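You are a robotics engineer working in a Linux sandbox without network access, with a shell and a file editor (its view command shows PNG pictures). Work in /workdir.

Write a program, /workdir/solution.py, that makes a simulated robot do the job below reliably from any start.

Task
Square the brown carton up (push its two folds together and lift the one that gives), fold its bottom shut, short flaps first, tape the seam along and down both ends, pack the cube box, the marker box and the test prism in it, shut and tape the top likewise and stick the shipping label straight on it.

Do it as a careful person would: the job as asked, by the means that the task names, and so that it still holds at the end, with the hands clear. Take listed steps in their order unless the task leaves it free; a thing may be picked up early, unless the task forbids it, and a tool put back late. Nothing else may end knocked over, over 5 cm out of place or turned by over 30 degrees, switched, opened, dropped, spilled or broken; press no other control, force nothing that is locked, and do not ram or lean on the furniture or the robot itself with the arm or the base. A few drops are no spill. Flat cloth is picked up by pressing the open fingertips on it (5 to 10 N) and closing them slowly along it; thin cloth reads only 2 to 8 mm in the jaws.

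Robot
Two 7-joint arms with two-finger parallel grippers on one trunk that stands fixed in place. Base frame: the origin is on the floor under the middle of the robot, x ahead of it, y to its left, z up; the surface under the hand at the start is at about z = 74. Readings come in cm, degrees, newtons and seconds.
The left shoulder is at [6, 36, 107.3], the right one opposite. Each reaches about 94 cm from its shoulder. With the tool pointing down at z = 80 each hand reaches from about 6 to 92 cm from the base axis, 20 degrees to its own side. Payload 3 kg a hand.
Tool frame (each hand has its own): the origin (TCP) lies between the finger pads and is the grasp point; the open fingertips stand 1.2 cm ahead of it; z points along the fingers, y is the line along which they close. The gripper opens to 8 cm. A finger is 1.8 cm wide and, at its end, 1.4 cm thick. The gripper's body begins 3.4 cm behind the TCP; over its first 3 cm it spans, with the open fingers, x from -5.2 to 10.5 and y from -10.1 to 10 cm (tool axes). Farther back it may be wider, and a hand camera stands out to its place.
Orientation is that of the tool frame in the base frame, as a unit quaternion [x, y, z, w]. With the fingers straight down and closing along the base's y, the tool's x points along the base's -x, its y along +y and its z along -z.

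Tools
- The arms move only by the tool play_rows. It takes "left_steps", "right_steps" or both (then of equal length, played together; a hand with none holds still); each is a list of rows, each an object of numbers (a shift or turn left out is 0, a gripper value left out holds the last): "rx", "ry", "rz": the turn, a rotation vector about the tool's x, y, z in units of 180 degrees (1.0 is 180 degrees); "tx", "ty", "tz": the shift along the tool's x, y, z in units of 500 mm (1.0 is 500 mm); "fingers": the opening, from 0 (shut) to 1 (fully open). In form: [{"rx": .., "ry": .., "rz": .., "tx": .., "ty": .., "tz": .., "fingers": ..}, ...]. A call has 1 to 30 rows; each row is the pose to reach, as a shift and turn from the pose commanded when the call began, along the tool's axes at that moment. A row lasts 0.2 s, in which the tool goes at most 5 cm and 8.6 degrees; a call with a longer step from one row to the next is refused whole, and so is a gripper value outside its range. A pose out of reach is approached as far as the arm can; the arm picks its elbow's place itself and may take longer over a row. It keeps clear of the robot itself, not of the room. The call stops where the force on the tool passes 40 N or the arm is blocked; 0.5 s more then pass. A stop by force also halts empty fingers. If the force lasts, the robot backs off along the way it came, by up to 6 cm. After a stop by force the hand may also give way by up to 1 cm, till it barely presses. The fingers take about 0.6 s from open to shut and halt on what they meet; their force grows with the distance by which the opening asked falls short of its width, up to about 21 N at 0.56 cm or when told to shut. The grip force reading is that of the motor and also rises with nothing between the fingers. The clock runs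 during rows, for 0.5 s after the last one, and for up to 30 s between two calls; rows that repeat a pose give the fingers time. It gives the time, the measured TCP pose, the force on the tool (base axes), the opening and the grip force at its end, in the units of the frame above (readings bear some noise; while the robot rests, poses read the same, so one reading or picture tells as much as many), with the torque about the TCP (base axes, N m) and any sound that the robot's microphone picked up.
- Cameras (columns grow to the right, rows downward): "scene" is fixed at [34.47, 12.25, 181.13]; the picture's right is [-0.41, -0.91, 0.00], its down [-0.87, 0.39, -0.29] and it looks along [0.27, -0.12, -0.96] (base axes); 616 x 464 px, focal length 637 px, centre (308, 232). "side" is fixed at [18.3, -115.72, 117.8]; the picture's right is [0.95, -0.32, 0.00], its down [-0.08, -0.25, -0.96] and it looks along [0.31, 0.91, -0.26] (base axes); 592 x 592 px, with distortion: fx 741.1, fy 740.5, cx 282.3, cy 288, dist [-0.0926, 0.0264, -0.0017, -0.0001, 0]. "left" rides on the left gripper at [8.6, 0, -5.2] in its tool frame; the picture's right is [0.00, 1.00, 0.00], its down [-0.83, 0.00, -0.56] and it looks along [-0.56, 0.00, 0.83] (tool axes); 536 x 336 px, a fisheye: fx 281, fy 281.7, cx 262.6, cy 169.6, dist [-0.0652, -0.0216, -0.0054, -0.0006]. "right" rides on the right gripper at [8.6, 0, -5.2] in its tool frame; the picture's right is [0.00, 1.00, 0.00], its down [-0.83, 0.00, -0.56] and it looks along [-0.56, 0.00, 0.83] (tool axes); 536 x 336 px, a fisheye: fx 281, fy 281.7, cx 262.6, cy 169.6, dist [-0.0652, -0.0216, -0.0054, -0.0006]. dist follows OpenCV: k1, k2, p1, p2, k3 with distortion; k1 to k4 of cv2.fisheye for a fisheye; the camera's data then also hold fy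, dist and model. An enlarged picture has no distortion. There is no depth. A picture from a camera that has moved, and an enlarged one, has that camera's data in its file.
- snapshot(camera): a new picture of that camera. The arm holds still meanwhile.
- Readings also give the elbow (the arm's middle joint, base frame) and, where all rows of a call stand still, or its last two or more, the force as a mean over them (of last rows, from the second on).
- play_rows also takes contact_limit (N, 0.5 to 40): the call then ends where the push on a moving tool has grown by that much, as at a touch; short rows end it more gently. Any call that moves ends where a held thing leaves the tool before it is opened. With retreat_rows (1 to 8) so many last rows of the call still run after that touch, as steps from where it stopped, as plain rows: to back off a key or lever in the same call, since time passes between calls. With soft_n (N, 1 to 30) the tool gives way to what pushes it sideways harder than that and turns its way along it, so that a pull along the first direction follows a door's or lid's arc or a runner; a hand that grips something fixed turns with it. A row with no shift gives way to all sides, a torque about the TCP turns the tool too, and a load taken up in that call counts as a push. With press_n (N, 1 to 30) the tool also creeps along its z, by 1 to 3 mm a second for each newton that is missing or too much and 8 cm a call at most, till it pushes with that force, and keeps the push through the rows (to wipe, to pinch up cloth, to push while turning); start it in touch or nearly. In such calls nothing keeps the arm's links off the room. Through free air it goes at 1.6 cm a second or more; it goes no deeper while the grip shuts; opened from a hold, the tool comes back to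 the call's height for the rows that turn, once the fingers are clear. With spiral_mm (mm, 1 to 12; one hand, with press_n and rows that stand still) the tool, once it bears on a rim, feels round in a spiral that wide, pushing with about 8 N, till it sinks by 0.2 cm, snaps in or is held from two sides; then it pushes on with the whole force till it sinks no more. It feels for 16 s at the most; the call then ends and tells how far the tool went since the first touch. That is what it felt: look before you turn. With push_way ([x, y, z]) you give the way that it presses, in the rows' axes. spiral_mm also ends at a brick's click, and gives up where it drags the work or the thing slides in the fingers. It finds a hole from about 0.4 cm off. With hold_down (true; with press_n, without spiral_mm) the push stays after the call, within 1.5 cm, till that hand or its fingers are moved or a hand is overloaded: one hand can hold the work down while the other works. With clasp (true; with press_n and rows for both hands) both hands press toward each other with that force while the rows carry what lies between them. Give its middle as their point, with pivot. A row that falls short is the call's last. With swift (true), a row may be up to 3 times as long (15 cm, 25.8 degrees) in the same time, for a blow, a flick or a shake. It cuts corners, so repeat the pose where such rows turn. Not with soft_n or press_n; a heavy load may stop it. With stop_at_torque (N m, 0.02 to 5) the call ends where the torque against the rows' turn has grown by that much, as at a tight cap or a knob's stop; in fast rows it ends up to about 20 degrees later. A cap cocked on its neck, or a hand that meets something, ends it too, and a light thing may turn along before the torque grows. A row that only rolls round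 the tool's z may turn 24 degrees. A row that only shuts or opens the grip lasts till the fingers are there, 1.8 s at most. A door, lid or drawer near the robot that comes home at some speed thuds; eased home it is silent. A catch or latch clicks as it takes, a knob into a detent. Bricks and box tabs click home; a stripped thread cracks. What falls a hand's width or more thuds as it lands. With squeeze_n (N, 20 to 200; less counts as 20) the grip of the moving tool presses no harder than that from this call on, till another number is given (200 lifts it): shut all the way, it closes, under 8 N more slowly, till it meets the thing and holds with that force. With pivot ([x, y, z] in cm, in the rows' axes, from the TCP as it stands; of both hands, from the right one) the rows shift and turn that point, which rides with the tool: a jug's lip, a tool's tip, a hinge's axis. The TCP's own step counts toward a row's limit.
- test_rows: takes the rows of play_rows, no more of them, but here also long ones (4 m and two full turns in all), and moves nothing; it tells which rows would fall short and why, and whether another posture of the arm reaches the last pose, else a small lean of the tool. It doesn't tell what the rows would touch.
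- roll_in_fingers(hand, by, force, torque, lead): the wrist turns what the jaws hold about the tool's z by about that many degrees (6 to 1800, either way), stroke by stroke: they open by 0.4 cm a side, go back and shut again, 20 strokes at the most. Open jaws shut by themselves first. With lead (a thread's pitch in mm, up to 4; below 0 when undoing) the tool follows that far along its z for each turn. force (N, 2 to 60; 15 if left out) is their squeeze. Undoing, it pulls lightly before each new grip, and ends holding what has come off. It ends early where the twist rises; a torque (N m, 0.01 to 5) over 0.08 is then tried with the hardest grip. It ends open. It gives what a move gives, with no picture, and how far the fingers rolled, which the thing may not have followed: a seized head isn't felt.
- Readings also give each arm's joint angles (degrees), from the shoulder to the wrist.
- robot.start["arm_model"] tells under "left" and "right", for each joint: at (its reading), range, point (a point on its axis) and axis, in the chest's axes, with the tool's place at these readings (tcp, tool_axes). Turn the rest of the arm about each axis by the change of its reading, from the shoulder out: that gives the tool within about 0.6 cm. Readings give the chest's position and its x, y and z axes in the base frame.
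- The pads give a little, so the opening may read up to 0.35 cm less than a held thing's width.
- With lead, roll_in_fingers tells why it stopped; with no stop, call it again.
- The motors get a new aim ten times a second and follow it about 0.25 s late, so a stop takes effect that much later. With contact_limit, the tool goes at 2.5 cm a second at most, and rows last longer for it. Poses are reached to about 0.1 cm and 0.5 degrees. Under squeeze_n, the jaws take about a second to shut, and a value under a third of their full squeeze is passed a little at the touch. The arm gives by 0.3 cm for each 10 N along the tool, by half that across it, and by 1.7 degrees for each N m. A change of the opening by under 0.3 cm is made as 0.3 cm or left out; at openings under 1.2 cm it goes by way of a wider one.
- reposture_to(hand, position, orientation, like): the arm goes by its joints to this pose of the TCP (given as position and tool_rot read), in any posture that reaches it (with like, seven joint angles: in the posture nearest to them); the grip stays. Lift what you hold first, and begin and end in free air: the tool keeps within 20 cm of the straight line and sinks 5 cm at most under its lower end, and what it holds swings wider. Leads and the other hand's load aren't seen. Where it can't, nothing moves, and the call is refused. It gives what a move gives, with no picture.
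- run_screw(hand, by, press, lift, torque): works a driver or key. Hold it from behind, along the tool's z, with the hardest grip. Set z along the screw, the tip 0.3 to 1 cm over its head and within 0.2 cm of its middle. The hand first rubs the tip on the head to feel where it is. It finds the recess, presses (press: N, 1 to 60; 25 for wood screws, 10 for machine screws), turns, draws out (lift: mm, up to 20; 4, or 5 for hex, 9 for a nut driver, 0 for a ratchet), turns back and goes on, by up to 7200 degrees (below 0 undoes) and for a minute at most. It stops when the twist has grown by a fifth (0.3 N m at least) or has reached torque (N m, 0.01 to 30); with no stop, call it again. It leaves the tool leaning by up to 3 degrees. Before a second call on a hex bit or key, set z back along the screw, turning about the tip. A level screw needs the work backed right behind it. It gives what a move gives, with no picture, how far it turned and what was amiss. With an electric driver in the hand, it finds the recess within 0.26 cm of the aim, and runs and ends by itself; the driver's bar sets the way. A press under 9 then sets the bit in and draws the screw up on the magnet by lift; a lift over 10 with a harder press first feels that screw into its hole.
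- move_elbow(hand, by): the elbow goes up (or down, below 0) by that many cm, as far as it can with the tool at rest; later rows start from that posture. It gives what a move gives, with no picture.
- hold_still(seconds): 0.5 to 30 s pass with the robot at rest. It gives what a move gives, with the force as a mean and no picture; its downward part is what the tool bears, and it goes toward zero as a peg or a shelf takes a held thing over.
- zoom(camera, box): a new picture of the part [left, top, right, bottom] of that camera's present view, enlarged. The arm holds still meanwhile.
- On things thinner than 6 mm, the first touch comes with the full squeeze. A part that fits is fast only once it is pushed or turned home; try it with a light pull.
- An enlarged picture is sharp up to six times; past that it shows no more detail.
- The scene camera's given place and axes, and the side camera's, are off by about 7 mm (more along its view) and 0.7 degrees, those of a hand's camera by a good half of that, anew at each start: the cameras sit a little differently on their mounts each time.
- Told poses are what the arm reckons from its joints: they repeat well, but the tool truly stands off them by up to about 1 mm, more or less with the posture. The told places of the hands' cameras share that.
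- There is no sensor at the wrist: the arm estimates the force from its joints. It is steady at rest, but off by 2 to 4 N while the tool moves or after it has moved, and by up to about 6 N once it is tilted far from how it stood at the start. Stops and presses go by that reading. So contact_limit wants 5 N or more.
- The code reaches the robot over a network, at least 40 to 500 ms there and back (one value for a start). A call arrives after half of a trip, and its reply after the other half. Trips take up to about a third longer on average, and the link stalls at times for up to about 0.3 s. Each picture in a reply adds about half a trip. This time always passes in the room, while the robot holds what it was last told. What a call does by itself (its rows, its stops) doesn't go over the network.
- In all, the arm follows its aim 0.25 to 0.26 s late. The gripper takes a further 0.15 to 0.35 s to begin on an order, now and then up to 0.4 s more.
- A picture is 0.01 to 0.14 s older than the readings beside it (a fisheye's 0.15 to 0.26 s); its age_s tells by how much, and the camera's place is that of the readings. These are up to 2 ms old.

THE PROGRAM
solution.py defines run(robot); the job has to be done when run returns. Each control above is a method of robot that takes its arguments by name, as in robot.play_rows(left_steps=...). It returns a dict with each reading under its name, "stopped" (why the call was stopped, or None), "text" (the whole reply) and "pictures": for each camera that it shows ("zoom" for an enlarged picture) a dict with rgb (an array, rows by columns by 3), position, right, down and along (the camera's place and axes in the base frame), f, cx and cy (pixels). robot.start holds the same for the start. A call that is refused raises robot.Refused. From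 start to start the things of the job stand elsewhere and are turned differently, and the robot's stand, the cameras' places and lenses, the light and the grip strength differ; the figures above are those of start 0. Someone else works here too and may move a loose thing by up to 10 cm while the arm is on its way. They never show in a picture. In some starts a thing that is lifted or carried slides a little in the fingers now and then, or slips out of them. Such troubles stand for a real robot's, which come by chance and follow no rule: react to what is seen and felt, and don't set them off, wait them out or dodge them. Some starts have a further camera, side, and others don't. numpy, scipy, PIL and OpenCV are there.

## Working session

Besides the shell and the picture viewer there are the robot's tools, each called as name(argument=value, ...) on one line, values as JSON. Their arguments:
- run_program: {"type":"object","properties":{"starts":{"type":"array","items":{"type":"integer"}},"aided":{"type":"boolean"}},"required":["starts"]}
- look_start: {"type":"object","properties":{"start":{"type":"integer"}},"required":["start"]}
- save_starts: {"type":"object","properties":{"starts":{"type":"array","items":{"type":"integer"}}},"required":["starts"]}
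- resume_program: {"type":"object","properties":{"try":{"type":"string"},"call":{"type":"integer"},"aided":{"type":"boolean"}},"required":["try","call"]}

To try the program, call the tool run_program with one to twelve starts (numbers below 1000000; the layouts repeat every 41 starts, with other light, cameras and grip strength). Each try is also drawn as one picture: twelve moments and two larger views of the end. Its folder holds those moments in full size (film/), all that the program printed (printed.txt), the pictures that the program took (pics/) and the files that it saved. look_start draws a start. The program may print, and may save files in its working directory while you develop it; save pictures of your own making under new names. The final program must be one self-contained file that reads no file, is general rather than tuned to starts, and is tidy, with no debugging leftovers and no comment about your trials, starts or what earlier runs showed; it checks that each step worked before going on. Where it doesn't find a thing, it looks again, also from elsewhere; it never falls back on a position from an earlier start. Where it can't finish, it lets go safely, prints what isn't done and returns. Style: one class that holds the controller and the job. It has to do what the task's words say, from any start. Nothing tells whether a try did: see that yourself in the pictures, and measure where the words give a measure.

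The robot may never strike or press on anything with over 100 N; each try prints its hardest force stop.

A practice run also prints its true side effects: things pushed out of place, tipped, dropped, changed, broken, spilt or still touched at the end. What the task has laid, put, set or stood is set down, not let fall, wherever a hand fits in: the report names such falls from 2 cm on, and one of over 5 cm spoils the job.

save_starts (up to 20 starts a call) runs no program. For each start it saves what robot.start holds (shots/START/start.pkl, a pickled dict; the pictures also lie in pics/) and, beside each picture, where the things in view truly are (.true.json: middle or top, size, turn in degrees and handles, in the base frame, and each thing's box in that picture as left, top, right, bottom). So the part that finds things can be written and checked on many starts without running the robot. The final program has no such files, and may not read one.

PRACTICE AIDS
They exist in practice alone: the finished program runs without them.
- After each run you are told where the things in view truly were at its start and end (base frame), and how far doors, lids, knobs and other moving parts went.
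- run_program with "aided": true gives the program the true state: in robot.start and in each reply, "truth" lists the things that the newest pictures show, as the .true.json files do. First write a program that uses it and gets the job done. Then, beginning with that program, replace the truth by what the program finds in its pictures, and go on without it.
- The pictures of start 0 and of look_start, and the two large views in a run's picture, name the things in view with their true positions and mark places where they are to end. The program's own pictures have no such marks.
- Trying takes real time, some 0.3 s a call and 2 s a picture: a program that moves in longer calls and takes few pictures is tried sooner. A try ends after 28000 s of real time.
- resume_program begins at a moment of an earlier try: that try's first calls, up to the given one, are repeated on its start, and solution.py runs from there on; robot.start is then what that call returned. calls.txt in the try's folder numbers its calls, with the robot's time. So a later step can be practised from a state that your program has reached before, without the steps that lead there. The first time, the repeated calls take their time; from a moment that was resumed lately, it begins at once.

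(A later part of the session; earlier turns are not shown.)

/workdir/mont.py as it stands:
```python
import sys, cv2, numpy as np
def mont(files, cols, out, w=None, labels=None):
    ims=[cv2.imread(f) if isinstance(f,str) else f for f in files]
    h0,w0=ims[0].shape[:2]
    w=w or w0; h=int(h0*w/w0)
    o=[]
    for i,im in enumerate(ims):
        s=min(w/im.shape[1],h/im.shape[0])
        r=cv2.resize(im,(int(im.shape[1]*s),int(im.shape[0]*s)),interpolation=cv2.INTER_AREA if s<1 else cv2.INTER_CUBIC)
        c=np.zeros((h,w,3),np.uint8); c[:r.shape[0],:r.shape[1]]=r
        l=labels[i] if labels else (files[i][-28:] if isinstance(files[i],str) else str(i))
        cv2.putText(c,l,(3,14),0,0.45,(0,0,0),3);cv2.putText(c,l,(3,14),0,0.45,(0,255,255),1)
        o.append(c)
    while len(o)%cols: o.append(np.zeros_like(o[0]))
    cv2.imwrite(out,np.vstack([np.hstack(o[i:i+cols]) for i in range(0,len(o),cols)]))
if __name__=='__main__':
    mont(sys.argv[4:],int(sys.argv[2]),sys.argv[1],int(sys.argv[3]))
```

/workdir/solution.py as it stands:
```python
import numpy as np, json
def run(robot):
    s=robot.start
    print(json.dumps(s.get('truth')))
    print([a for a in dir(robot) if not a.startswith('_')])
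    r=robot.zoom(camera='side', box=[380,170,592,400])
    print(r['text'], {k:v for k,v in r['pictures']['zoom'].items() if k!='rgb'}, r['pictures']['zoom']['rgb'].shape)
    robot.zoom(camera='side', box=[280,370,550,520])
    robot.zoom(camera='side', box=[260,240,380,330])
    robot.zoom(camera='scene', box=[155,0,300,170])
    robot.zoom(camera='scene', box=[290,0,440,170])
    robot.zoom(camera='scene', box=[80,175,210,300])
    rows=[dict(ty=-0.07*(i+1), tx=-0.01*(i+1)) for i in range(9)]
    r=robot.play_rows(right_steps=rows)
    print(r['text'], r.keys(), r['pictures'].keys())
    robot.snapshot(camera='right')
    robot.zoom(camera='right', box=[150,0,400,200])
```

run_program(starts=[0], aided=true)

```text
start 0: the program ran to its end; ended at 5 s after 9 calls; force stops 0; side effects: none; picture: runs/003_start0/film.png
truly, at the start (base frame, cm): brown carton middle [59.2, -11.2, 74.2], turned -86.0 degrees; cube box middle [45.8, 42.3, 75.5], turned -3.0 degrees; brown carton inside top [54.8, -11.6, 82.3], turned -86.0 degrees; marker box middle [51.3, 20.2, 75.7], turned 110.0 degrees; test prism middle [58.3, 35.9, 75.8], turned 150.0 degrees; shipping label middle [71.8, 23.9, 81.5], turned -61.0 degrees; brown carton left bottom flap middle [50.3, -8.9, 74.8], turned to 0.0 degrees (shut 90.0, open 0.0); brown carton front bottom flap middle [50.1, -11.9, 74.2], turned to 0.0 degrees (shut 90.0, open 0.0); brown carton left wall middle [59.0, -8.2, 74.8], turned to 2.0 degrees (shut 90.0, open 0.0); brown carton back bottom flap middle [51.3, -27.9, 75.1], turned to 0.0 degrees (shut 90.0, open 0.0); brown carton back wall middle [60.4, -27.2, 75.1], turned to 178.0 degrees (shut 90.0, open 0.0); brown carton right bottom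 flap middle [51.9, -30.8, 74.5], turned to -0.0 degrees (shut 90.0, open 0.0); brown carton right wall middle [60.7, -30.2, 74.5], turned to 2.0 degrees (shut 90.0, open 0.0); brown carton left top flap middle [67.7, -7.6, 74.8], turned to 0.0 degrees (shut 90.0, open 0.0); brown carton front top flap middle [68.3, -10.5, 74.2], turned to 0.0 degrees (shut 90.0, open 0.0); brown carton back top flap middle [69.5, -26.5, 75.1], turned to 0.0 degrees (shut 90.0, open 0.0)
truly, at the end (base frame, cm): brown carton middle [59.2, -11.2, 74.2], turned -86.0 degrees; cube box middle [45.8, 42.3, 75.5], turned -3.0 degrees; brown carton inside top [54.8, -11.6, 82.3], turned -86.0 degrees; marker box middle [51.3, 20.2, 75.7], turned 110.0 degrees; test prism middle [58.3, 35.9, 75.8], turned 150.0 degrees; shipping label middle [71.8, 23.9, 81.5], turned -61.0 degrees; red tape gun middle [57.9, -45.0, 76.9], turned 9.0 degrees; brown carton right wall middle [60.7, -30.2, 74.5], turned to 2.0 degrees (shut 90.0, open 0.0); brown carton right bottom flap middle [51.9, -30.8, 74.5], turned to -0.0 degrees (shut 90.0, open 0.0); brown carton back wall middle [60.4, -27.2, 75.1], turned to 178.0 degrees (shut 90.0, open 0.0); brown carton back bottom flap middle [51.3, -27.9, 75.1], turned to 0.0 degrees (shut 90.0, open 0.0); brown carton right top flap middle [69.4, -29.5, 74.5], turned to -0.0 degrees (shut 90.0, open 0.0); label feeder middle [74.1, 25.1, 77.7], turned -61.0 degrees; brown carton back top flap middle [69.5, -26.5, 75.1], turned to 0.0 degrees (shut 90.0, open 0.0)
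truly, parts that move: brown carton left bottom flap turns from 90 (shut) to 0 (open) degrees: 0 at the start, 0 to 0 on the way, 0 at the end; brown carton front bottom flap turns from 90 (shut) to 0 (open) degrees: 0 at the start, 0 to 0 on the way, 0 at the end; brown carton left wall turns from 90 (shut) to 0 (open) degrees: 2 at the start, 2 to 2 on the way, 2 at the end; brown carton back bottom flap turns from 90 (shut) to 0 (open) degrees: 0 at the start, 0 to 0 on the way, 0 at the end; brown carton back wall turns from 90 (shut) to 0 (open) degrees: 178 at the start, 178 to 178 on the way, 178 at the end; brown carton right bottom flap turns from 90 (shut) to 0 (open) degrees: -0 at the start, -0 to -0 on the way, -0 at the end; brown carton right wall turns from 90 (shut) to 0 (open) degrees: 2 at the start, 2 to 2 on the way, 2 at the end; brown carton left top flap turns from 90 (shut) to 0 (open) degrees: 0 at the start, 0 to 0 on the way, 0 at the end
.5, -28.5, 74.4]], "moves": "turns", "axis": [-0.08, 1.0, -0.03], "pivot": [56.0, -30.5, 74.5], "now": -0.0, "shut_open": [90.0, 0.0]}, {"name": "brown carton right wall", "centre": [60.7, -30.2, 74.5], "moves": "turns", "axis": [-1.0, -0.08, 0.0], "pivot": [60.1, -22.2, 74.3], "now": 2.0, "shut_open": [90.0, 0.0]}, {"name": "brown carton left top flap", "centre": [67.7, -7.6, 74.8], "handles": [[70.9, -7.3, 74.8]], "moves": "turns", "axis": [-0.08, 1.0, -0.03], "pivot": [63.7, -7.9, 74.8], "now": 0.0, "shut_open": [90.0, 0.0]}, {"name": "brown carton front top flap", "centre": [68.3, -10.5, 74.2], "handles": [[71.5, -10.3, 74.2]], "moves": "turns", "axis": [0.08, -1.0, 0.0], "pivot": [64.3, -10.8, 74.2], "now": 0.0, "shut_open": [90.0, 0.0]}, {"name": "brown carton back top flap", "centre": [69.5, -26.5, 75.1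], "handles": [[72.8, -26.2, 75.1]], "moves": "turns", "axis": [-0.08, 1.0, 0.0], "pivot": [65.5, -26.8, 75.1], "now": 0.0, "shut_open": [90.0, 0.0]}]
['Refused', 'start']
2.53 times; it has an f, cx and cy of its own {'position': array([  18.3 , -115.72,  117.8 ]), 'right': array([ 0.9471, -0.3208,  0.    ]), 'down': array([-0.0841, -0.2483, -0.965 ]), 'along': array([ 0.3096,  0.914 , -0.2621]), 'f': 1872.0, 'cx': -218.9, 'cy': 302.8, 'age_s': 0.069} (592, 592, 3)
time: 4.6
left_position: [56.56, 37.63, 107.21]
left_tool_rot: [0.001, 1.0, 0.0, 0.001]
left_force: [-0.1, -0.5, 0.8]
left_torque: [-0.01, 0.04, 0.02]
left_grip_width: 8.0
left_gripper_force: 0.2
left_joint angles: [-0.3, -7.1, -1.4, 126.7, -0.3, 60.3, -1.7]
left_elbow: [10.32, 36.2, 139.69]
right_position: [59.49, -48.37, 103.81]
right_tool_rot: [-0.001, 1.0, 0.002, 0.0]
right_force: [0.0, 1.3, 0.7]
right_torque: [-0.26, 0.06, -0.11]
right_grip_width: 8.0
right_gripper_force: 0.1
right_joint angles: [-1.3, 2.2, -12.0, 120.9, 0.8, 57.0, -13.7]
right_elbow: [15.3, -37.9, 138.59]
right joints allow a turn about the tool's z of: [130.0, -190.0]
chest position: [-0.0, 0.03, 107.31]
chest axes: [[1.0, 0.0, 0.0001], [0.0, 1.0, -0.0003], [-0.0001, 0.0003, 1.0]] dict_keys(['stopped', 'text', 'time', 'left_position', 'left_tool_rot', 'left_force', 'left_torque', 'left_grip_width', 'left_gripper_force', 'left_joint angles', 'left_elbow', 'right_position', 'right_tool_rot', 'right_force', 'right_torque', 'right_grip_width', 'right_gripper_force', 'right_joint angles', 'right_elbow', "right joints allow a turn about the tool's z of", 'chest position', 'chest axes', 'truth', 'pictures']) dict_keys([])
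```

```bash
cd /workdir && ls -R runs/003_start0; cat runs/003_start0/calls.txt; head -c 1500 runs/003_start0/printed.txt; python3 mont.py v/a.png 2 800 runs/003_start0/pics/*zoom*.png
```

```text
runs/003_start0:
calls.txt
film
film.png
pics
printed.txt
solution.py

runs/003_start0/film:
00_0s.png
01_0s.png
02_0s.png
03_5s.png
04_5s.png
05_5s.png
06_5s.png
07_5s.png
08_5s.png
09_5s.png
10_5s.png
11_5s.png

runs/003_start0/pics:
000_left.json
000_left.png
000_right.json
000_right.png
000_scene.json
000_scene.png
000_side.json
000_side.png
001_zoom.json
001_zoom.png
002_zoom.json
002_zoom.png
003_zoom.json
003_zoom.png
004_zoom.json
004_zoom.png
005_zoom.json
005_zoom.png
006_zoom.json
006_zoom.png
008_right.json
008_right.png
009_zoom.json
009_zoom.png
1 0.1 s zoom
2 0.5 s zoom
3 0.8 s zoom
4 1.1 s zoom
5 1.6 s zoom
6 1.9 s zoom
7 4.6 s play_rows
8 4.8 s snapshot
9 5.1 s zoom
[{"name": "brown carton", "centre": [59.2, -11.2, 74.2], "size": [22.0, 10.1, 0.4], "yaw": -86.0, "tilt": 0, "foot_top_z": [74.0, 74.3]}, {"name": "cube box", "centre": [45.8, 42.3, 75.5], "size": [8.2, 5.4, 3.0], "yaw": -3.0, "tilt": 0, "foot_top_z": [74.0, 77.0]}, {"name": "brown carton inside", "top": [54.8, -11.6, 82.3], "size": [20.8, 14.8], "yaw": -86.0}, {"name": "marker box", "centre": [51.3, 20.2, 75.7], "size": [9.0, 4.6, 3.4], "yaw": 110.0, "tilt": 0, "foot_top_z": [74.0, 77.4]}, {"name": "test prism", "centre": [58.3, 35.9, 75.8], "size": [4.2, 10.0, 3.6], "yaw": 150.0, "tilt": 0, "foot_top_z": [74.0, 77.6]}, {"name": "shipping label", "centre": [71.8, 23.9, 81.5], "size": [7.6, 11.4, 0.0], "yaw": -61.0, "tilt": 0, "foot_top_z": [81.4, 81.6]}, {"name": "brown carton left bottom flap", "centre": [50.3, -8.9, 74.8], "handles": [[47.3, -11.7, 74.9]], "moves": "turns", "axis": [0.08, -1.0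, 0.03], "pivot": [54.3, -8.6, 74.8], "now": 0.0, "shut_open": [90.0, 0.0]}, {"name": "brown carton front bottom flap", "centre": [50.1, -11.9, 74.2], "handles": [[46.6, -8.6, 74.2]], "moves": "turns", "axis": [-0.08, 1.0, 0.0], "pivot": [54.2, -11.6, 74.2], "now": 0.0, "shut_open": [90.0, 0.0]}, {"name": "brown carton left wall", "centre": [59.0, -8.2, 74.8], "moves": "turns", "axis": [-1.0, -0.08, 0.0], "pivot": [59.6, -16.2, 74.9], "now": 2.0, "shut_open": [90.0, 0.0]}, {"name": "brown carton back bottom flap", "centre": [51.3, -27.9, 75.1], "handles": [[48.4, -31.7, 75.1]], "moves
```

View /workdir/runs/003_start0/film.png

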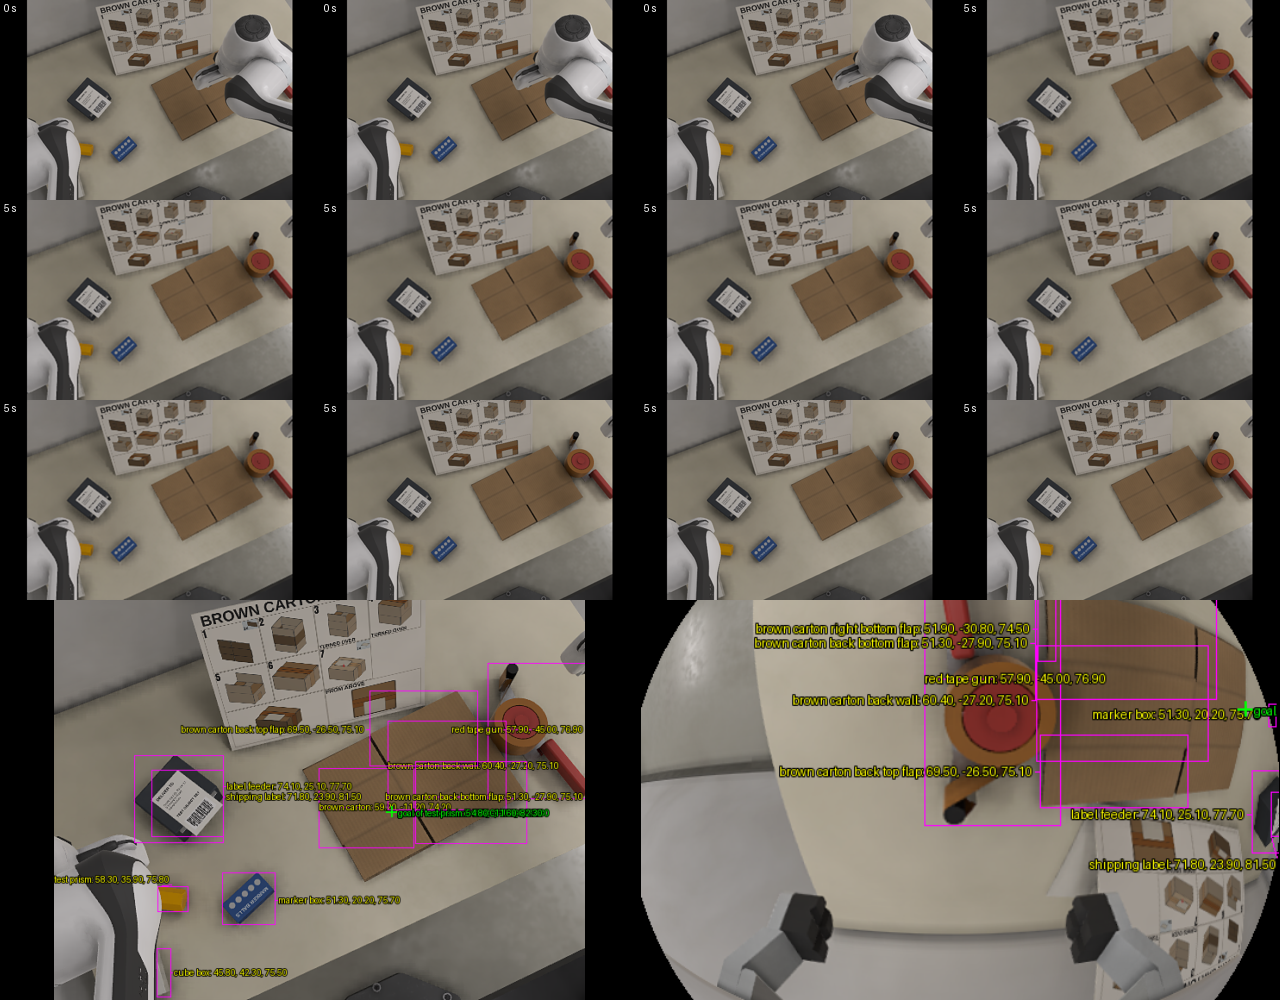

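View /workdir/v/a.png

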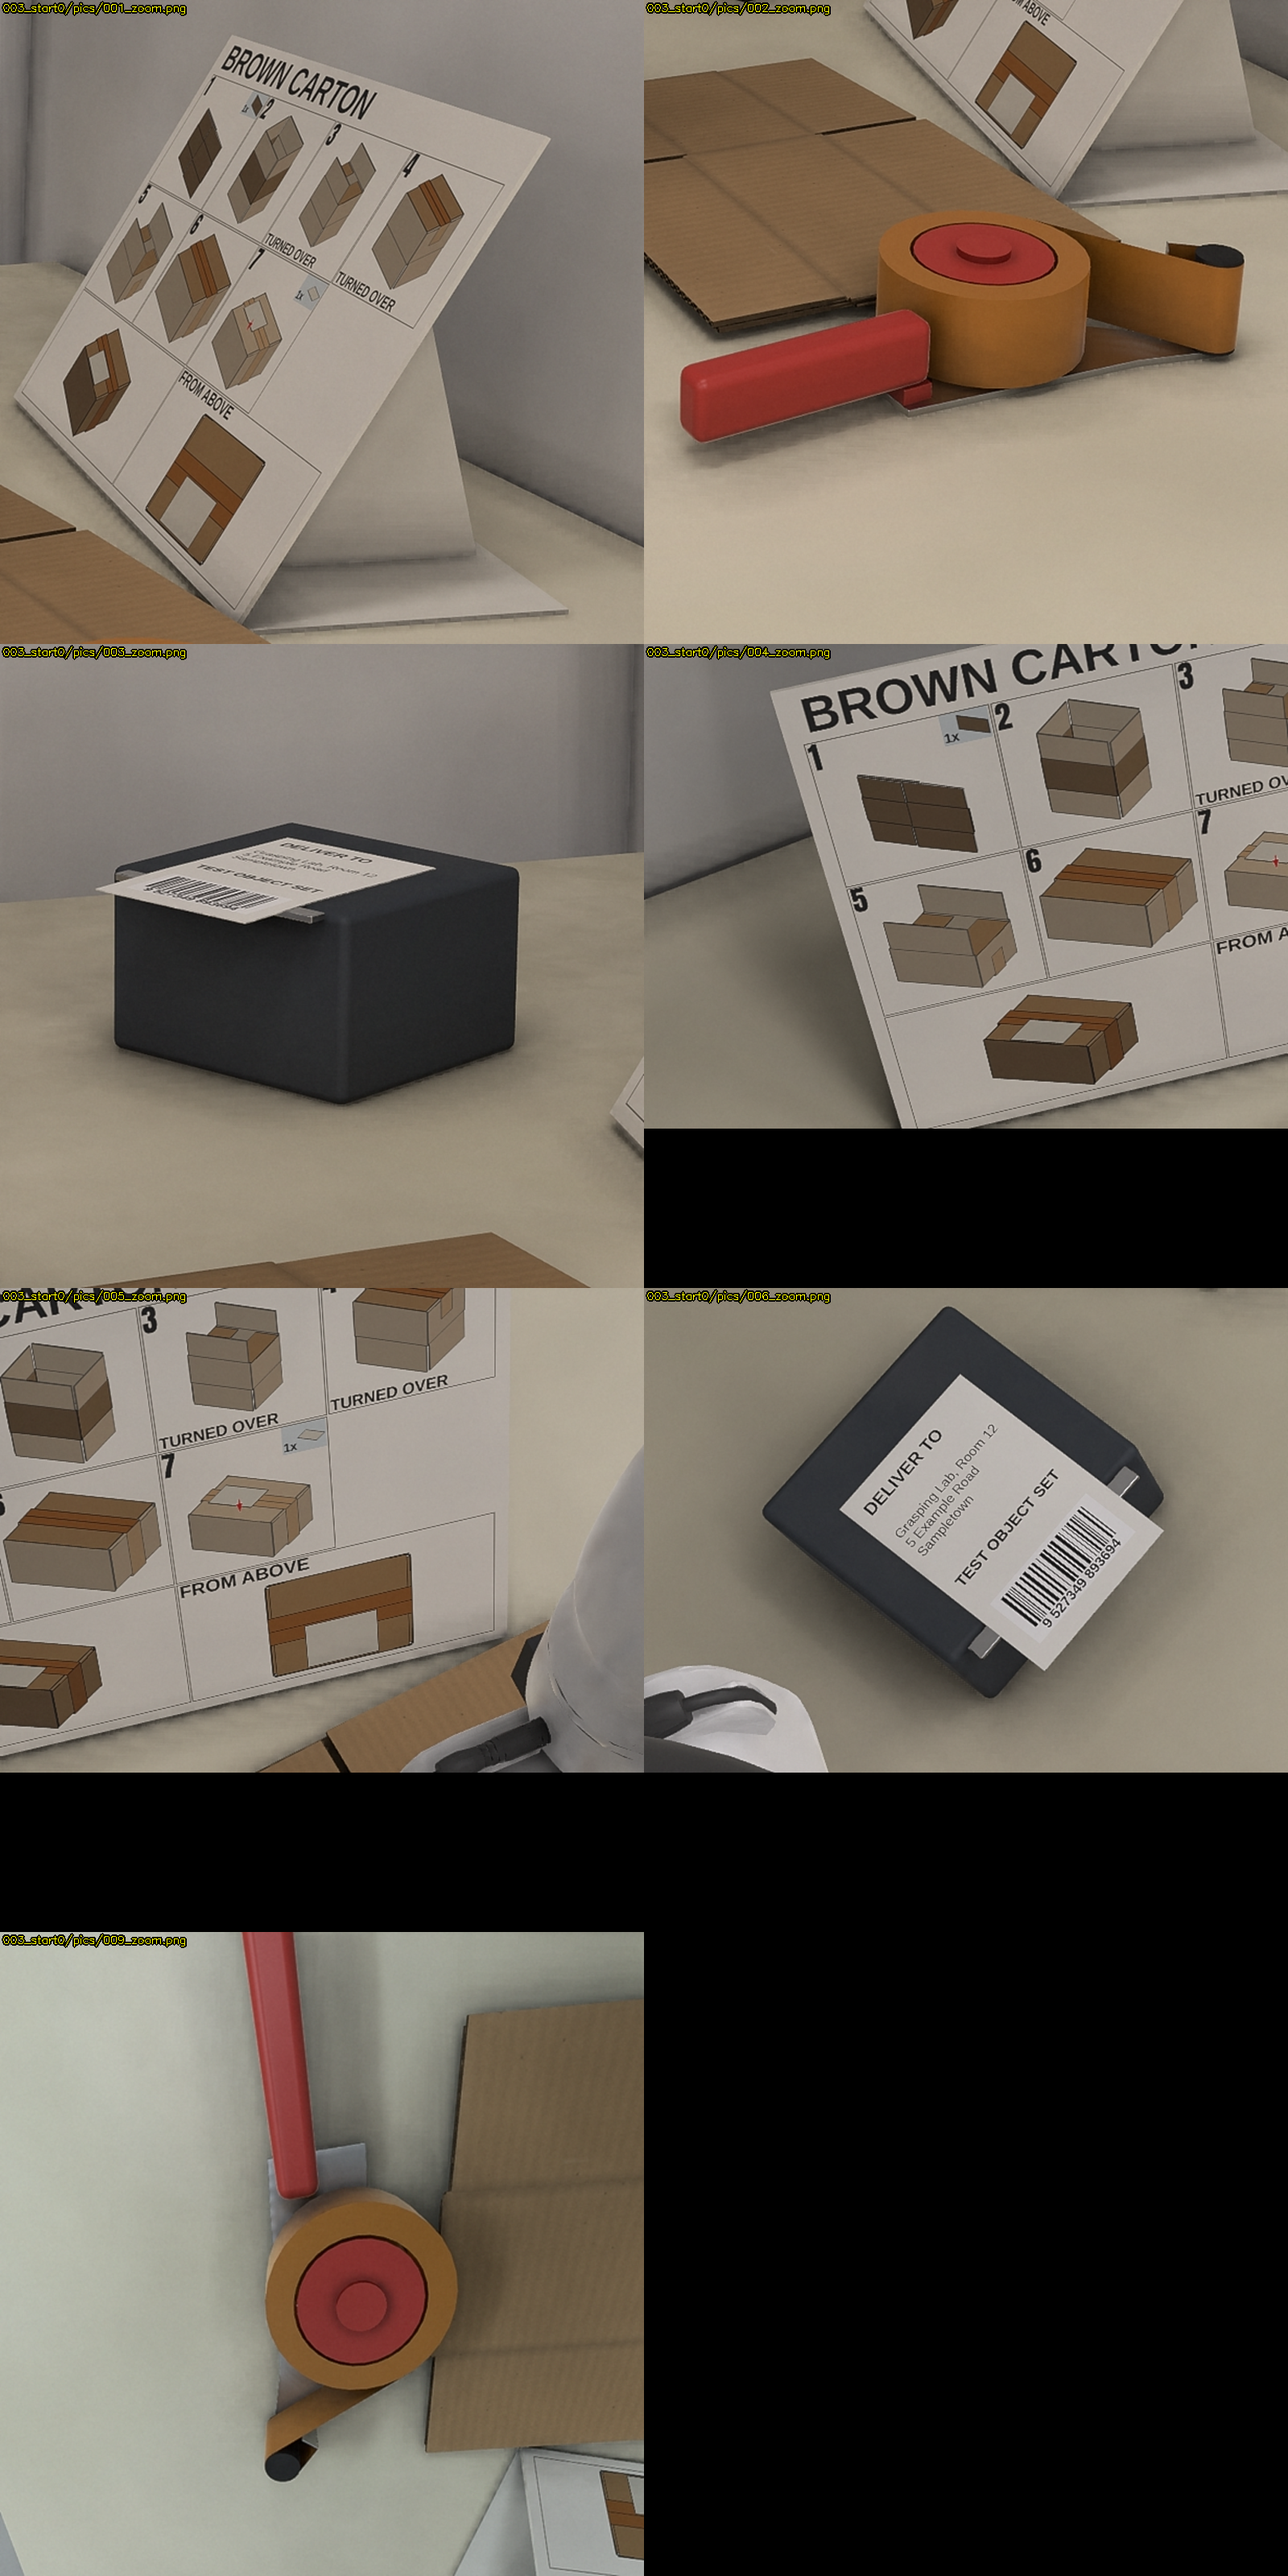

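```bash
cd /workdir && cat > lib.py <<'E'
import numpy as np, json, cv2
from scipy.spatial.transform import Rotation as Rot
np.set_printoptions(precision=2, suppress=True, linewidth=170)
X,Y,Z=np.eye(3)
A=np.array
def unit(v):
    v=np.asarray(v,float); return v/np.linalg.norm(v)
def rot(axis,deg): return Rot.from_rotvec(unit(axis)*np.radians(deg)).as_matrix()
def frame(z,x=None,y=None):
    z=unit(z)
    if x is not None:
        x=unit(np.asarray(x,float)-z*np.dot(x,z)); y=np.cross(z,x)
    else:
        y=unit(np.asarray(y,float)-z*np.dot(y,z)); x=np.cross(y,z)
    return np.column_stack([x,y,z])
DOWN=frame(-Z,x=-X)
def ang(Ra,Rb): return np.degrees(Rot.from_matrix(Ra.T@Rb).magnitude())
def sd(a): return np.sin(np.radians(a))
def cd(a): return np.cos(np.radians(a))
class Bot:
    def __init__(s,robot):
        s.robot=robot; s.r=robot.start; s.T={}; s.cmd={}; s.n=0; s.imgs=[]
        s.take(s.r)
        for h in('left','right'): s.sync(h)
    def take(s,r):
        if 'left_position' in r: s.r=r
        for t in r.get('truth') or []: s.T[t['name'].replace('brown carton ','')]=t
        return r
    def pose(s,h): return A(s.r[h+'_position'],float),Rot.from_quat(s.r[h+'_tool_rot']).as_matrix()
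    def sync(s,h): s.cmd[h]=s.pose(h)
    def force(s,h): return A(s.r[h+'_force'])
    def go(s,left=None,right=None,step=4.0,turn=7.5,hold=0,quiet=False,**kw):
        """each hand: list of (p,R[,fingers cm]); equal numbers of waypoints are reached together"""
        W={h:(w if isinstance(w,list) else [w]) for h,w in(('left',left),('right',right)) if w is not None}
        n=max(len(w) for w in W.values()); rows={h:[] for h in W}; cur={h:s.cmd[h] for h in W}
        for i in range(n):
            tg={}
            for h,w in W.items():
                e=w[min(i,len(w)-1)]
                tg[h]=(cur[h][0] if e[0] is None else A(e[0],float),cur[h][1] if e[1] is None else e[1],e[2] if len(e)>2 else None)
            k=max(1,*[int(np.ceil(max(np.linalg.norm(tg[h][0]-cur[h][0])/step,ang(cur[h][1],tg[h][1])/turn)-1e-6)) for h in W])
            for h in W:
                rv=Rot.from_matrix(cur[h][1].T@tg[h][1]).as_rotvec()
                for j in range(1,k+1):
                    rows[h].append((cur[h][0]+(tg[h][0]-cur[h][0])*j/k,cur[h][1]@Rot.from_rotvec(rv*j/k).as_matrix(),tg[h][2]))
                cur[h]=tg[h][:2]
        for h in W: rows[h]+= [rows[h][-1]]*hold
        N=len(next(iter(rows.values()))); a=0
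        while a<N:
            b=min(a+22,N) if N-a>22 else N
            args={}
            for h in W:
                p0,R0=s.cmd[h]; L=[]
                for p,R,f in rows[h][a:b]:
                    t=R0.T@(p-p0)/50; rv=Rot.from_matrix(R0.T@R).as_rotvec()/np.pi
                    d=dict(zip(('tx','ty','tz','rx','ry','rz'),map(float,(*t,*rv))))
                    if f is not None: d['fingers']=float(np.clip(f/8,0,1))
                    L.append(d)
                args[h+'_steps']=L
            r=s.take(s.robot.play_rows(**args,**kw)); s.n+=1
            for h in W: s.cmd[h]=rows[h][b-1][:2]
            extra=[l for l in r['text'].split('\n') if not l.startswith(('time','left_','right_','chest','left joints','right joints'))]
            if r['stopped'] or extra: print('   !',s.n,r['stopped'],extra)
            if r['stopped'] or 'press_n' in kw or 'soft_n' in kw:
                for h in W: s.sync(h)
                if r['stopped']: return r
            for h in W:
                p,R=s.pose(h); e=np.linalg.norm(p-s.cmd[h][0]); ea=ang(R,s.cmd[h][1])
                if e>1.0 or ea>4: print('   ! off',h,round(e,2),round(ea,1),s.r[h+'_joint angles'])
            a=b
        return r
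    def grip(s,left=None,right=None,**kw):
        return s.go(left=None if left is None else (None,None,left),right=None if right is None else (None,None,right),**kw)
    def snap(s,c):
        r=s.take(s.robot.snapshot(camera=c)); s.n+=1; return r['pictures'][c]
    def zoom(s,c,box):
        r=s.take(s.robot.zoom(camera=c,box=[int(v) for v in box])); s.n+=1; return r['pictures']['zoom']
    def wait(s,t): s.n+=1; return s.take(s.robot.hold_still(seconds=t))
    def st(s,tag=''):
        o=f'[{s.n}] {tag} t={s.r["time"]}'
        for h in('left','right'):
            o+=f' | {h[0]} {A(s.r[h+"_position"])} F{A(s.r[h+"_force"])} g{s.r[h+"_grip_width"]}'
        print(o)
    def q(s): print('   q',s.r['left_joint angles'],s.r['right_joint angles'])
    def angles(s,tag=''):
        c=s.T.get('brown carton',{})
        g=lambda n:s.T.get(n,{}).get('now')
        print('   ',tag,'C',c.get('centre'),c.get('yaw'),c.get('tilt'),'walls',[g(k+' wall') for k in('left','back','right')],'bot LRFB',[g(k+' bottom flap') for k in('left','right','front','back')],'top',[g(k+' top flap') for k in('left','right','front','back')])
def project(pic,P):
    P=np.atleast_2d(P)-pic['position']; x,y,z=P@pic['right'],P@pic['down'],P@pic['along']
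    a,b=x/z,y/z; r=np.hypot(a,b)+1e-12; m=pic.get('model')
    if m=='fisheye':
        t=np.arctan2(np.hypot(x,y),z); k=pic['dist']; d=t*(1+k[0]*t**2+k[1]*t**4+k[2]*t**6+k[3]*t**8); n=np.hypot(x,y)+1e-12; a,b=x/n*d,y/n*d
    elif m:
        k1,k2,p1,p2,k3=pic['dist']; g=1+k1*r**2+k2*r**4+k3*r**6
        a,b=a*g+2*p1*a*b+p2*(r*r+2*a*a),b*g+p1*(r*r+2*b*b)+2*p2*a*b
    return np.column_stack([pic['cx']+pic['f']*a,pic['cy']+pic.get('fy',pic['f'])*b])
def campic(b,h):
    pic=dict(b.robot.start['pictures'][h]) if h in b.robot.start.get('pictures',{}) else dict(f=281.,cx=262.6,cy=169.6,fy=281.7,dist=[-0.0652,-0.0216,-0.0054,-0.0006],model='fisheye')
    p,R=b.pose(h); pic.update(position=p+R@A([8.6,0,-5.2]),right=R@Y,down=R@A([-.8275,0,-.5615]),along=R@A([-.5615,0,.8275])); return pic
def zoom_at(b,h,P,half):
    u=project(campic(b,h),P)[0]; u=np.clip(u,[half*1.6,half],[536-half*1.6,336-half])
    return b.zoom(h,[u[0]-half*1.6,u[1]-half,u[0]+half*1.6,u[1]+half])
def look_pose(target,along,dist,right):
    """tool pose whose camera looks along 'along' at target"""
    C=frame(along,x=right); Rc=np.column_stack([Y,A([-.8275,0,-.5615]),A([-.5615,0,.8275])])
    R=Rot.from_matrix(C@Rc.T).as_matrix(); return A(target)-unit(along)*dist-R@A([8.6,0,-5.2]),R
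E
cat > mk <<'E'
#!/bin/bash
cd /workdir; cat lib.py "$@" > solution.py; python3 -m py_compile solution.py
E
chmod +x mk
cat > e1.py <<'E'
def run(robot):
    b=Bot(robot)
    p,R=look_pose([70,-44.3,79],-Z,22,Y)
    b.go(right=([60,-48,104],DOWN)); b.go(right=(p,R)); b.st(); b.q()
    b.snap('right'); print(b.T.get('red tape gun'))
    zoom_at(b,'right',[70,-44.3,79],50)
    b.zoom('side',[330,100,592,400])
    p,R=look_pose([58,-45,77],-Z,32,X)
    b.go(right=(p,R)); b.st(); b.q()
    b.zoom('right',[68,45,468,295])
    p,R=look_pose([71,-44.3,77],unit([0,-1,-1]),20,-X)
    b.go(right=([58,-35,105],DOWN));b.go(right=([65,-35,105],rot(Z,-90)@DOWN)); b.go(right=(p,R)); b.st(); b.q()
    zoom_at(b,'right',[71,-44.3,77],50)
    b.go(right=([50,-35,105],rot(Z,-90)@DOWN))
    b.go(right=([45,-30,95],rot(Z,-18.7)@DOWN)); b.st()
    b.zoom('side',[100,120,400,420])
    b.go(right=([45,-30,95],rot(Z,-18.7+90)@DOWN)); b.st()
    b.zoom('side',[100,120,400,420])
    b.go(right=([55,-18,105],DOWN)); b.go(right=look_pose([80,-15,86],unit([1,0,-0.7]),30,Y)); b.st()
    b.zoom('right',[68,45,468,295])
E
./mk e1.py
```

```text
(no output)
```

run_program(starts=[0], aided=true)

```text
start 0: the program ran to its end; ended at 38 s after 21 calls; force stops 0; side effects: none; picture: runs/004_start0/film.png
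truly, at the start (base frame, cm): brown carton middle [59.2, -11.2, 74.2], turned -86.0 degrees; cube box middle [45.8, 42.3, 75.5], turned -3.0 degrees; brown carton inside top [54.8, -11.6, 82.3], turned -86.0 degrees; marker box middle [51.3, 20.2, 75.7], turned 110.0 degrees; test prism middle [58.3, 35.9, 75.8], turned 150.0 degrees; shipping label middle [71.8, 23.9, 81.5], turned -61.0 degrees; brown carton left bottom flap middle [50.3, -8.9, 74.8], turned to 0.0 degrees (shut 90.0, open 0.0); brown carton front bottom flap middle [50.1, -11.9, 74.2], turned to 0.0 degrees (shut 90.0, open 0.0); brown carton left wall middle [59.0, -8.2, 74.8], turned to 2.0 degrees (shut 90.0, open 0.0); brown carton back bottom flap middle [51.3, -27.9, 75.1], turned to 0.0 degrees (shut 90.0, open 0.0); brown carton back wall middle [60.4, -27.2, 75.1], turned to 178.0 degrees (shut 90.0, open 0.0); brown carton right bottom flap middle [51.9, -30.8, 74.5], turned to -0.0 degrees (shut 90.0, open 0.0); brown carton right wall middle [60.7, -30.2, 74.5], turned to 2.0 degrees (shut 90.0, open 0.0); brown carton left top flap middle [67.7, -7.6, 74.8], turned to 0.0 degrees (shut 90.0, open 0.0); brown carton front top flap middle [68.3, -10.5, 74.2], turned to 0.0 degrees (shut 90.0, open 0.0); brown carton back top flap middle [69.5, -26.5, 75.1], turned to 0.0 degrees (shut 90.0, open 0.0)
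truly, at the end (base frame, cm): brown carton middle [59.2, -11.2, 74.2], turned -86.0 degrees; cube box middle [45.8, 42.3, 75.5], turned -3.0 degrees; brown carton inside top [54.8, -11.6, 82.3], turned -86.0 degrees; marker box middle [51.3, 20.2, 75.7], turned 110.0 degrees; test prism middle [58.3, 35.9, 75.8], turned 150.0 degrees; shipping label middle [71.8, 23.9, 81.5], turned -61.0 degrees; label feeder middle [74.1, 25.1, 77.7], turned -61.0 degrees; red tape gun middle [57.9, -45.0, 76.9], turned 9.0 degrees
truly, parts that move: brown carton left bottom flap turns from 90 (shut) to 0 (open) degrees: 0 at the start, 0 to 0 on the way, 0 at the end; brown carton front bottom flap turns from 90 (shut) to 0 (open) degrees: 0 at the start, 0 to 0 on the way, 0 at the end; brown carton left wall turns from 90 (shut) to 0 (open) degrees: 2 at the start, 2 to 2 on the way, 2 at the end; brown carton back bottom flap turns from 90 (shut) to 0 (open) degrees: 0 at the start, 0 to 0 on the way, 0 at the end; brown carton back wall turns from 90 (shut) to 0 (open) degrees: 178 at the start, 178 to 178 on the way, 178 at the end; brown carton right bottom flap turns from 90 (shut) to 0 (open) degrees: -0 at the start, -0 to -0 on the way, -0 at the end; brown carton right wall turns from 90 (shut) to 0 (open) degrees: 2 at the start, 2 to 2 on the way, 2 at the end; brown carton left top flap turns from 90 (shut) to 0 (open) degrees: 0 at the start, 0 to 0 on the way, 0 at the end
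   ! 2 None ['right hand out of reach, approached as far as the arm can: row 5 (row 5: the arm is stretched; short by 1.0 cm and 2.0 degrees)']
[2]  t=4.6 | l [ 56.57  37.6  107.22] F[-0.4  1.   0.8] g8.0 | r [ 73.48 -44.53  92.46] F[ 0.8 -1.4 -0.8] g8.0
   q [-0.3, -7.1, -1.4, 126.6, -0.2, 60.3, -1.7] [-3.2, 69.4, -9.9, 27.4, 4.7, 115.6, -8.6]
{'name': 'red tape gun', 'centre': [57.9, -45.0, 76.9], 'size': [30.7, 12.5, 5.8], 'yaw': 9.0, 'tilt': 0, 'foot_top_z': [74.0, 79.8], 'handles': [[48.9, -48.2, 76.9]]}
[6]  t=8.8 | l [ 56.59  37.59 107.2 ] F[ 0.2  0.3 -0.2] g8.0 | r [ 57.05 -49.41  99.93] F[2.7 2.  0.7] g8.0
   q [-0.3, -7.1, -1.4, 126.6, -0.2, 60.4, -1.7] [-4.4, 9.3, -21.1, 119.0, 36.7, 71.6, 46.0]
   ! off right 1.14 1.6 [8.7, -6.1, -7.6, 129.1, -1.0, 55.4, 1.5]
   ! off right 1.24 1.7 [7.4, 5.3, -6.8, 115.1, 1.0, 57.9, 90.2]
[11]  t=21.8 | l [ 56.57  37.59 107.22] F[0.4 0.6 0.4] g8.0 | r [ 70.54 -33.77  82.27] F[-1.7 -1.6  4.6] g8.0
   q [-0.3, -7.1, -1.4, 126.6, -0.2, 60.4, -1.7] [21.4, 58.8, -2.3, 80.5, -66.7, 92.9, -36.8]
   ! off right 1.16 2.0 [82.9, -71.2, -68.5, 143.0, -71.2, 80.5, -208.7]
   ! 14 None ['right hand out of reach, approached as far as the arm can: row 2 (row 2: joint 2, 7 at its end (1 is at the shoulder); short by 1.3 cm and 8.0 degrees)']
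   ! off right 1.15 8.9 [97.1, -98.8, -62.8, 139.2, -80.8, 110.9, -208.8]
   ! 15 None ['right hand out of reach, approached as far as the arm can: row 1 (row 1: joint 2, 7 at its end (1 is at the shoulder); short by 1.1 cm and 7.0 degrees)']
   ! off right 11.25 77.5 [97.2, -98.7, -62.8, 139.2, -80.8, 110.9, -208.7]
[15]  t=31.0 | l [ 56.57  37.59 107.22] F[-0.3  0.1  1.8] g8.0 | r [ 49.66 -34.98 103.95] F[ 0.1 -0.1  0.3] g8.0
   ! 17 None ['right hand out of reach, approached as far as the arm can: row 1 (row 1: joint 2, 7 at its end (1 is at the shoulder); short by 0.1 cm and 7.0 degrees)']
   ! off right 11.18 167.3 [97.3, -98.7, -62.8, 139.3, -80.7, 110.8, -208.5]
[17]  t=32.3 | l [ 56.57  37.59 107.22] F[-0.5  0.3  1.7] g8.0 | r [ 49.62 -34.86 103.95] F[ 0.5 -0.3  0.1] g8.0
   ! off right 34.46 167.0 [64.8, -82.9, -51.0, 139.6, -58.2, 102.8, -161.2]
   ! off right 51.39 167.2 [55.9, -81.7, -53.5, 141.9, -53.7, 119.0, -166.9]
[20]  t=37.4 | l [ 56.57  37.58 107.22] F[-0.3  0.   0.4] g8.0 | r [ 32.56 -53.93 108.64] F[ 0.4 -1.4 -0.5] g8.0
```

```bash
cd /workdir && ls runs/004_start0/pics/*zoom*.png; python3 mont.py v/a.png 2 700 $(ls runs/004_start0/pics/*zoom*.png | head -6)
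```

```text
runs/004_start0/pics/004_zoom.png
runs/004_start0/pics/006_zoom.png
runs/004_start0/pics/008_zoom.png
runs/004_start0/pics/015_zoom.png
runs/004_start0/pics/020_zoom.png
runs/004_start0/pics/022_zoom.png
runs/004_start0/pics/026_zoom.png
```

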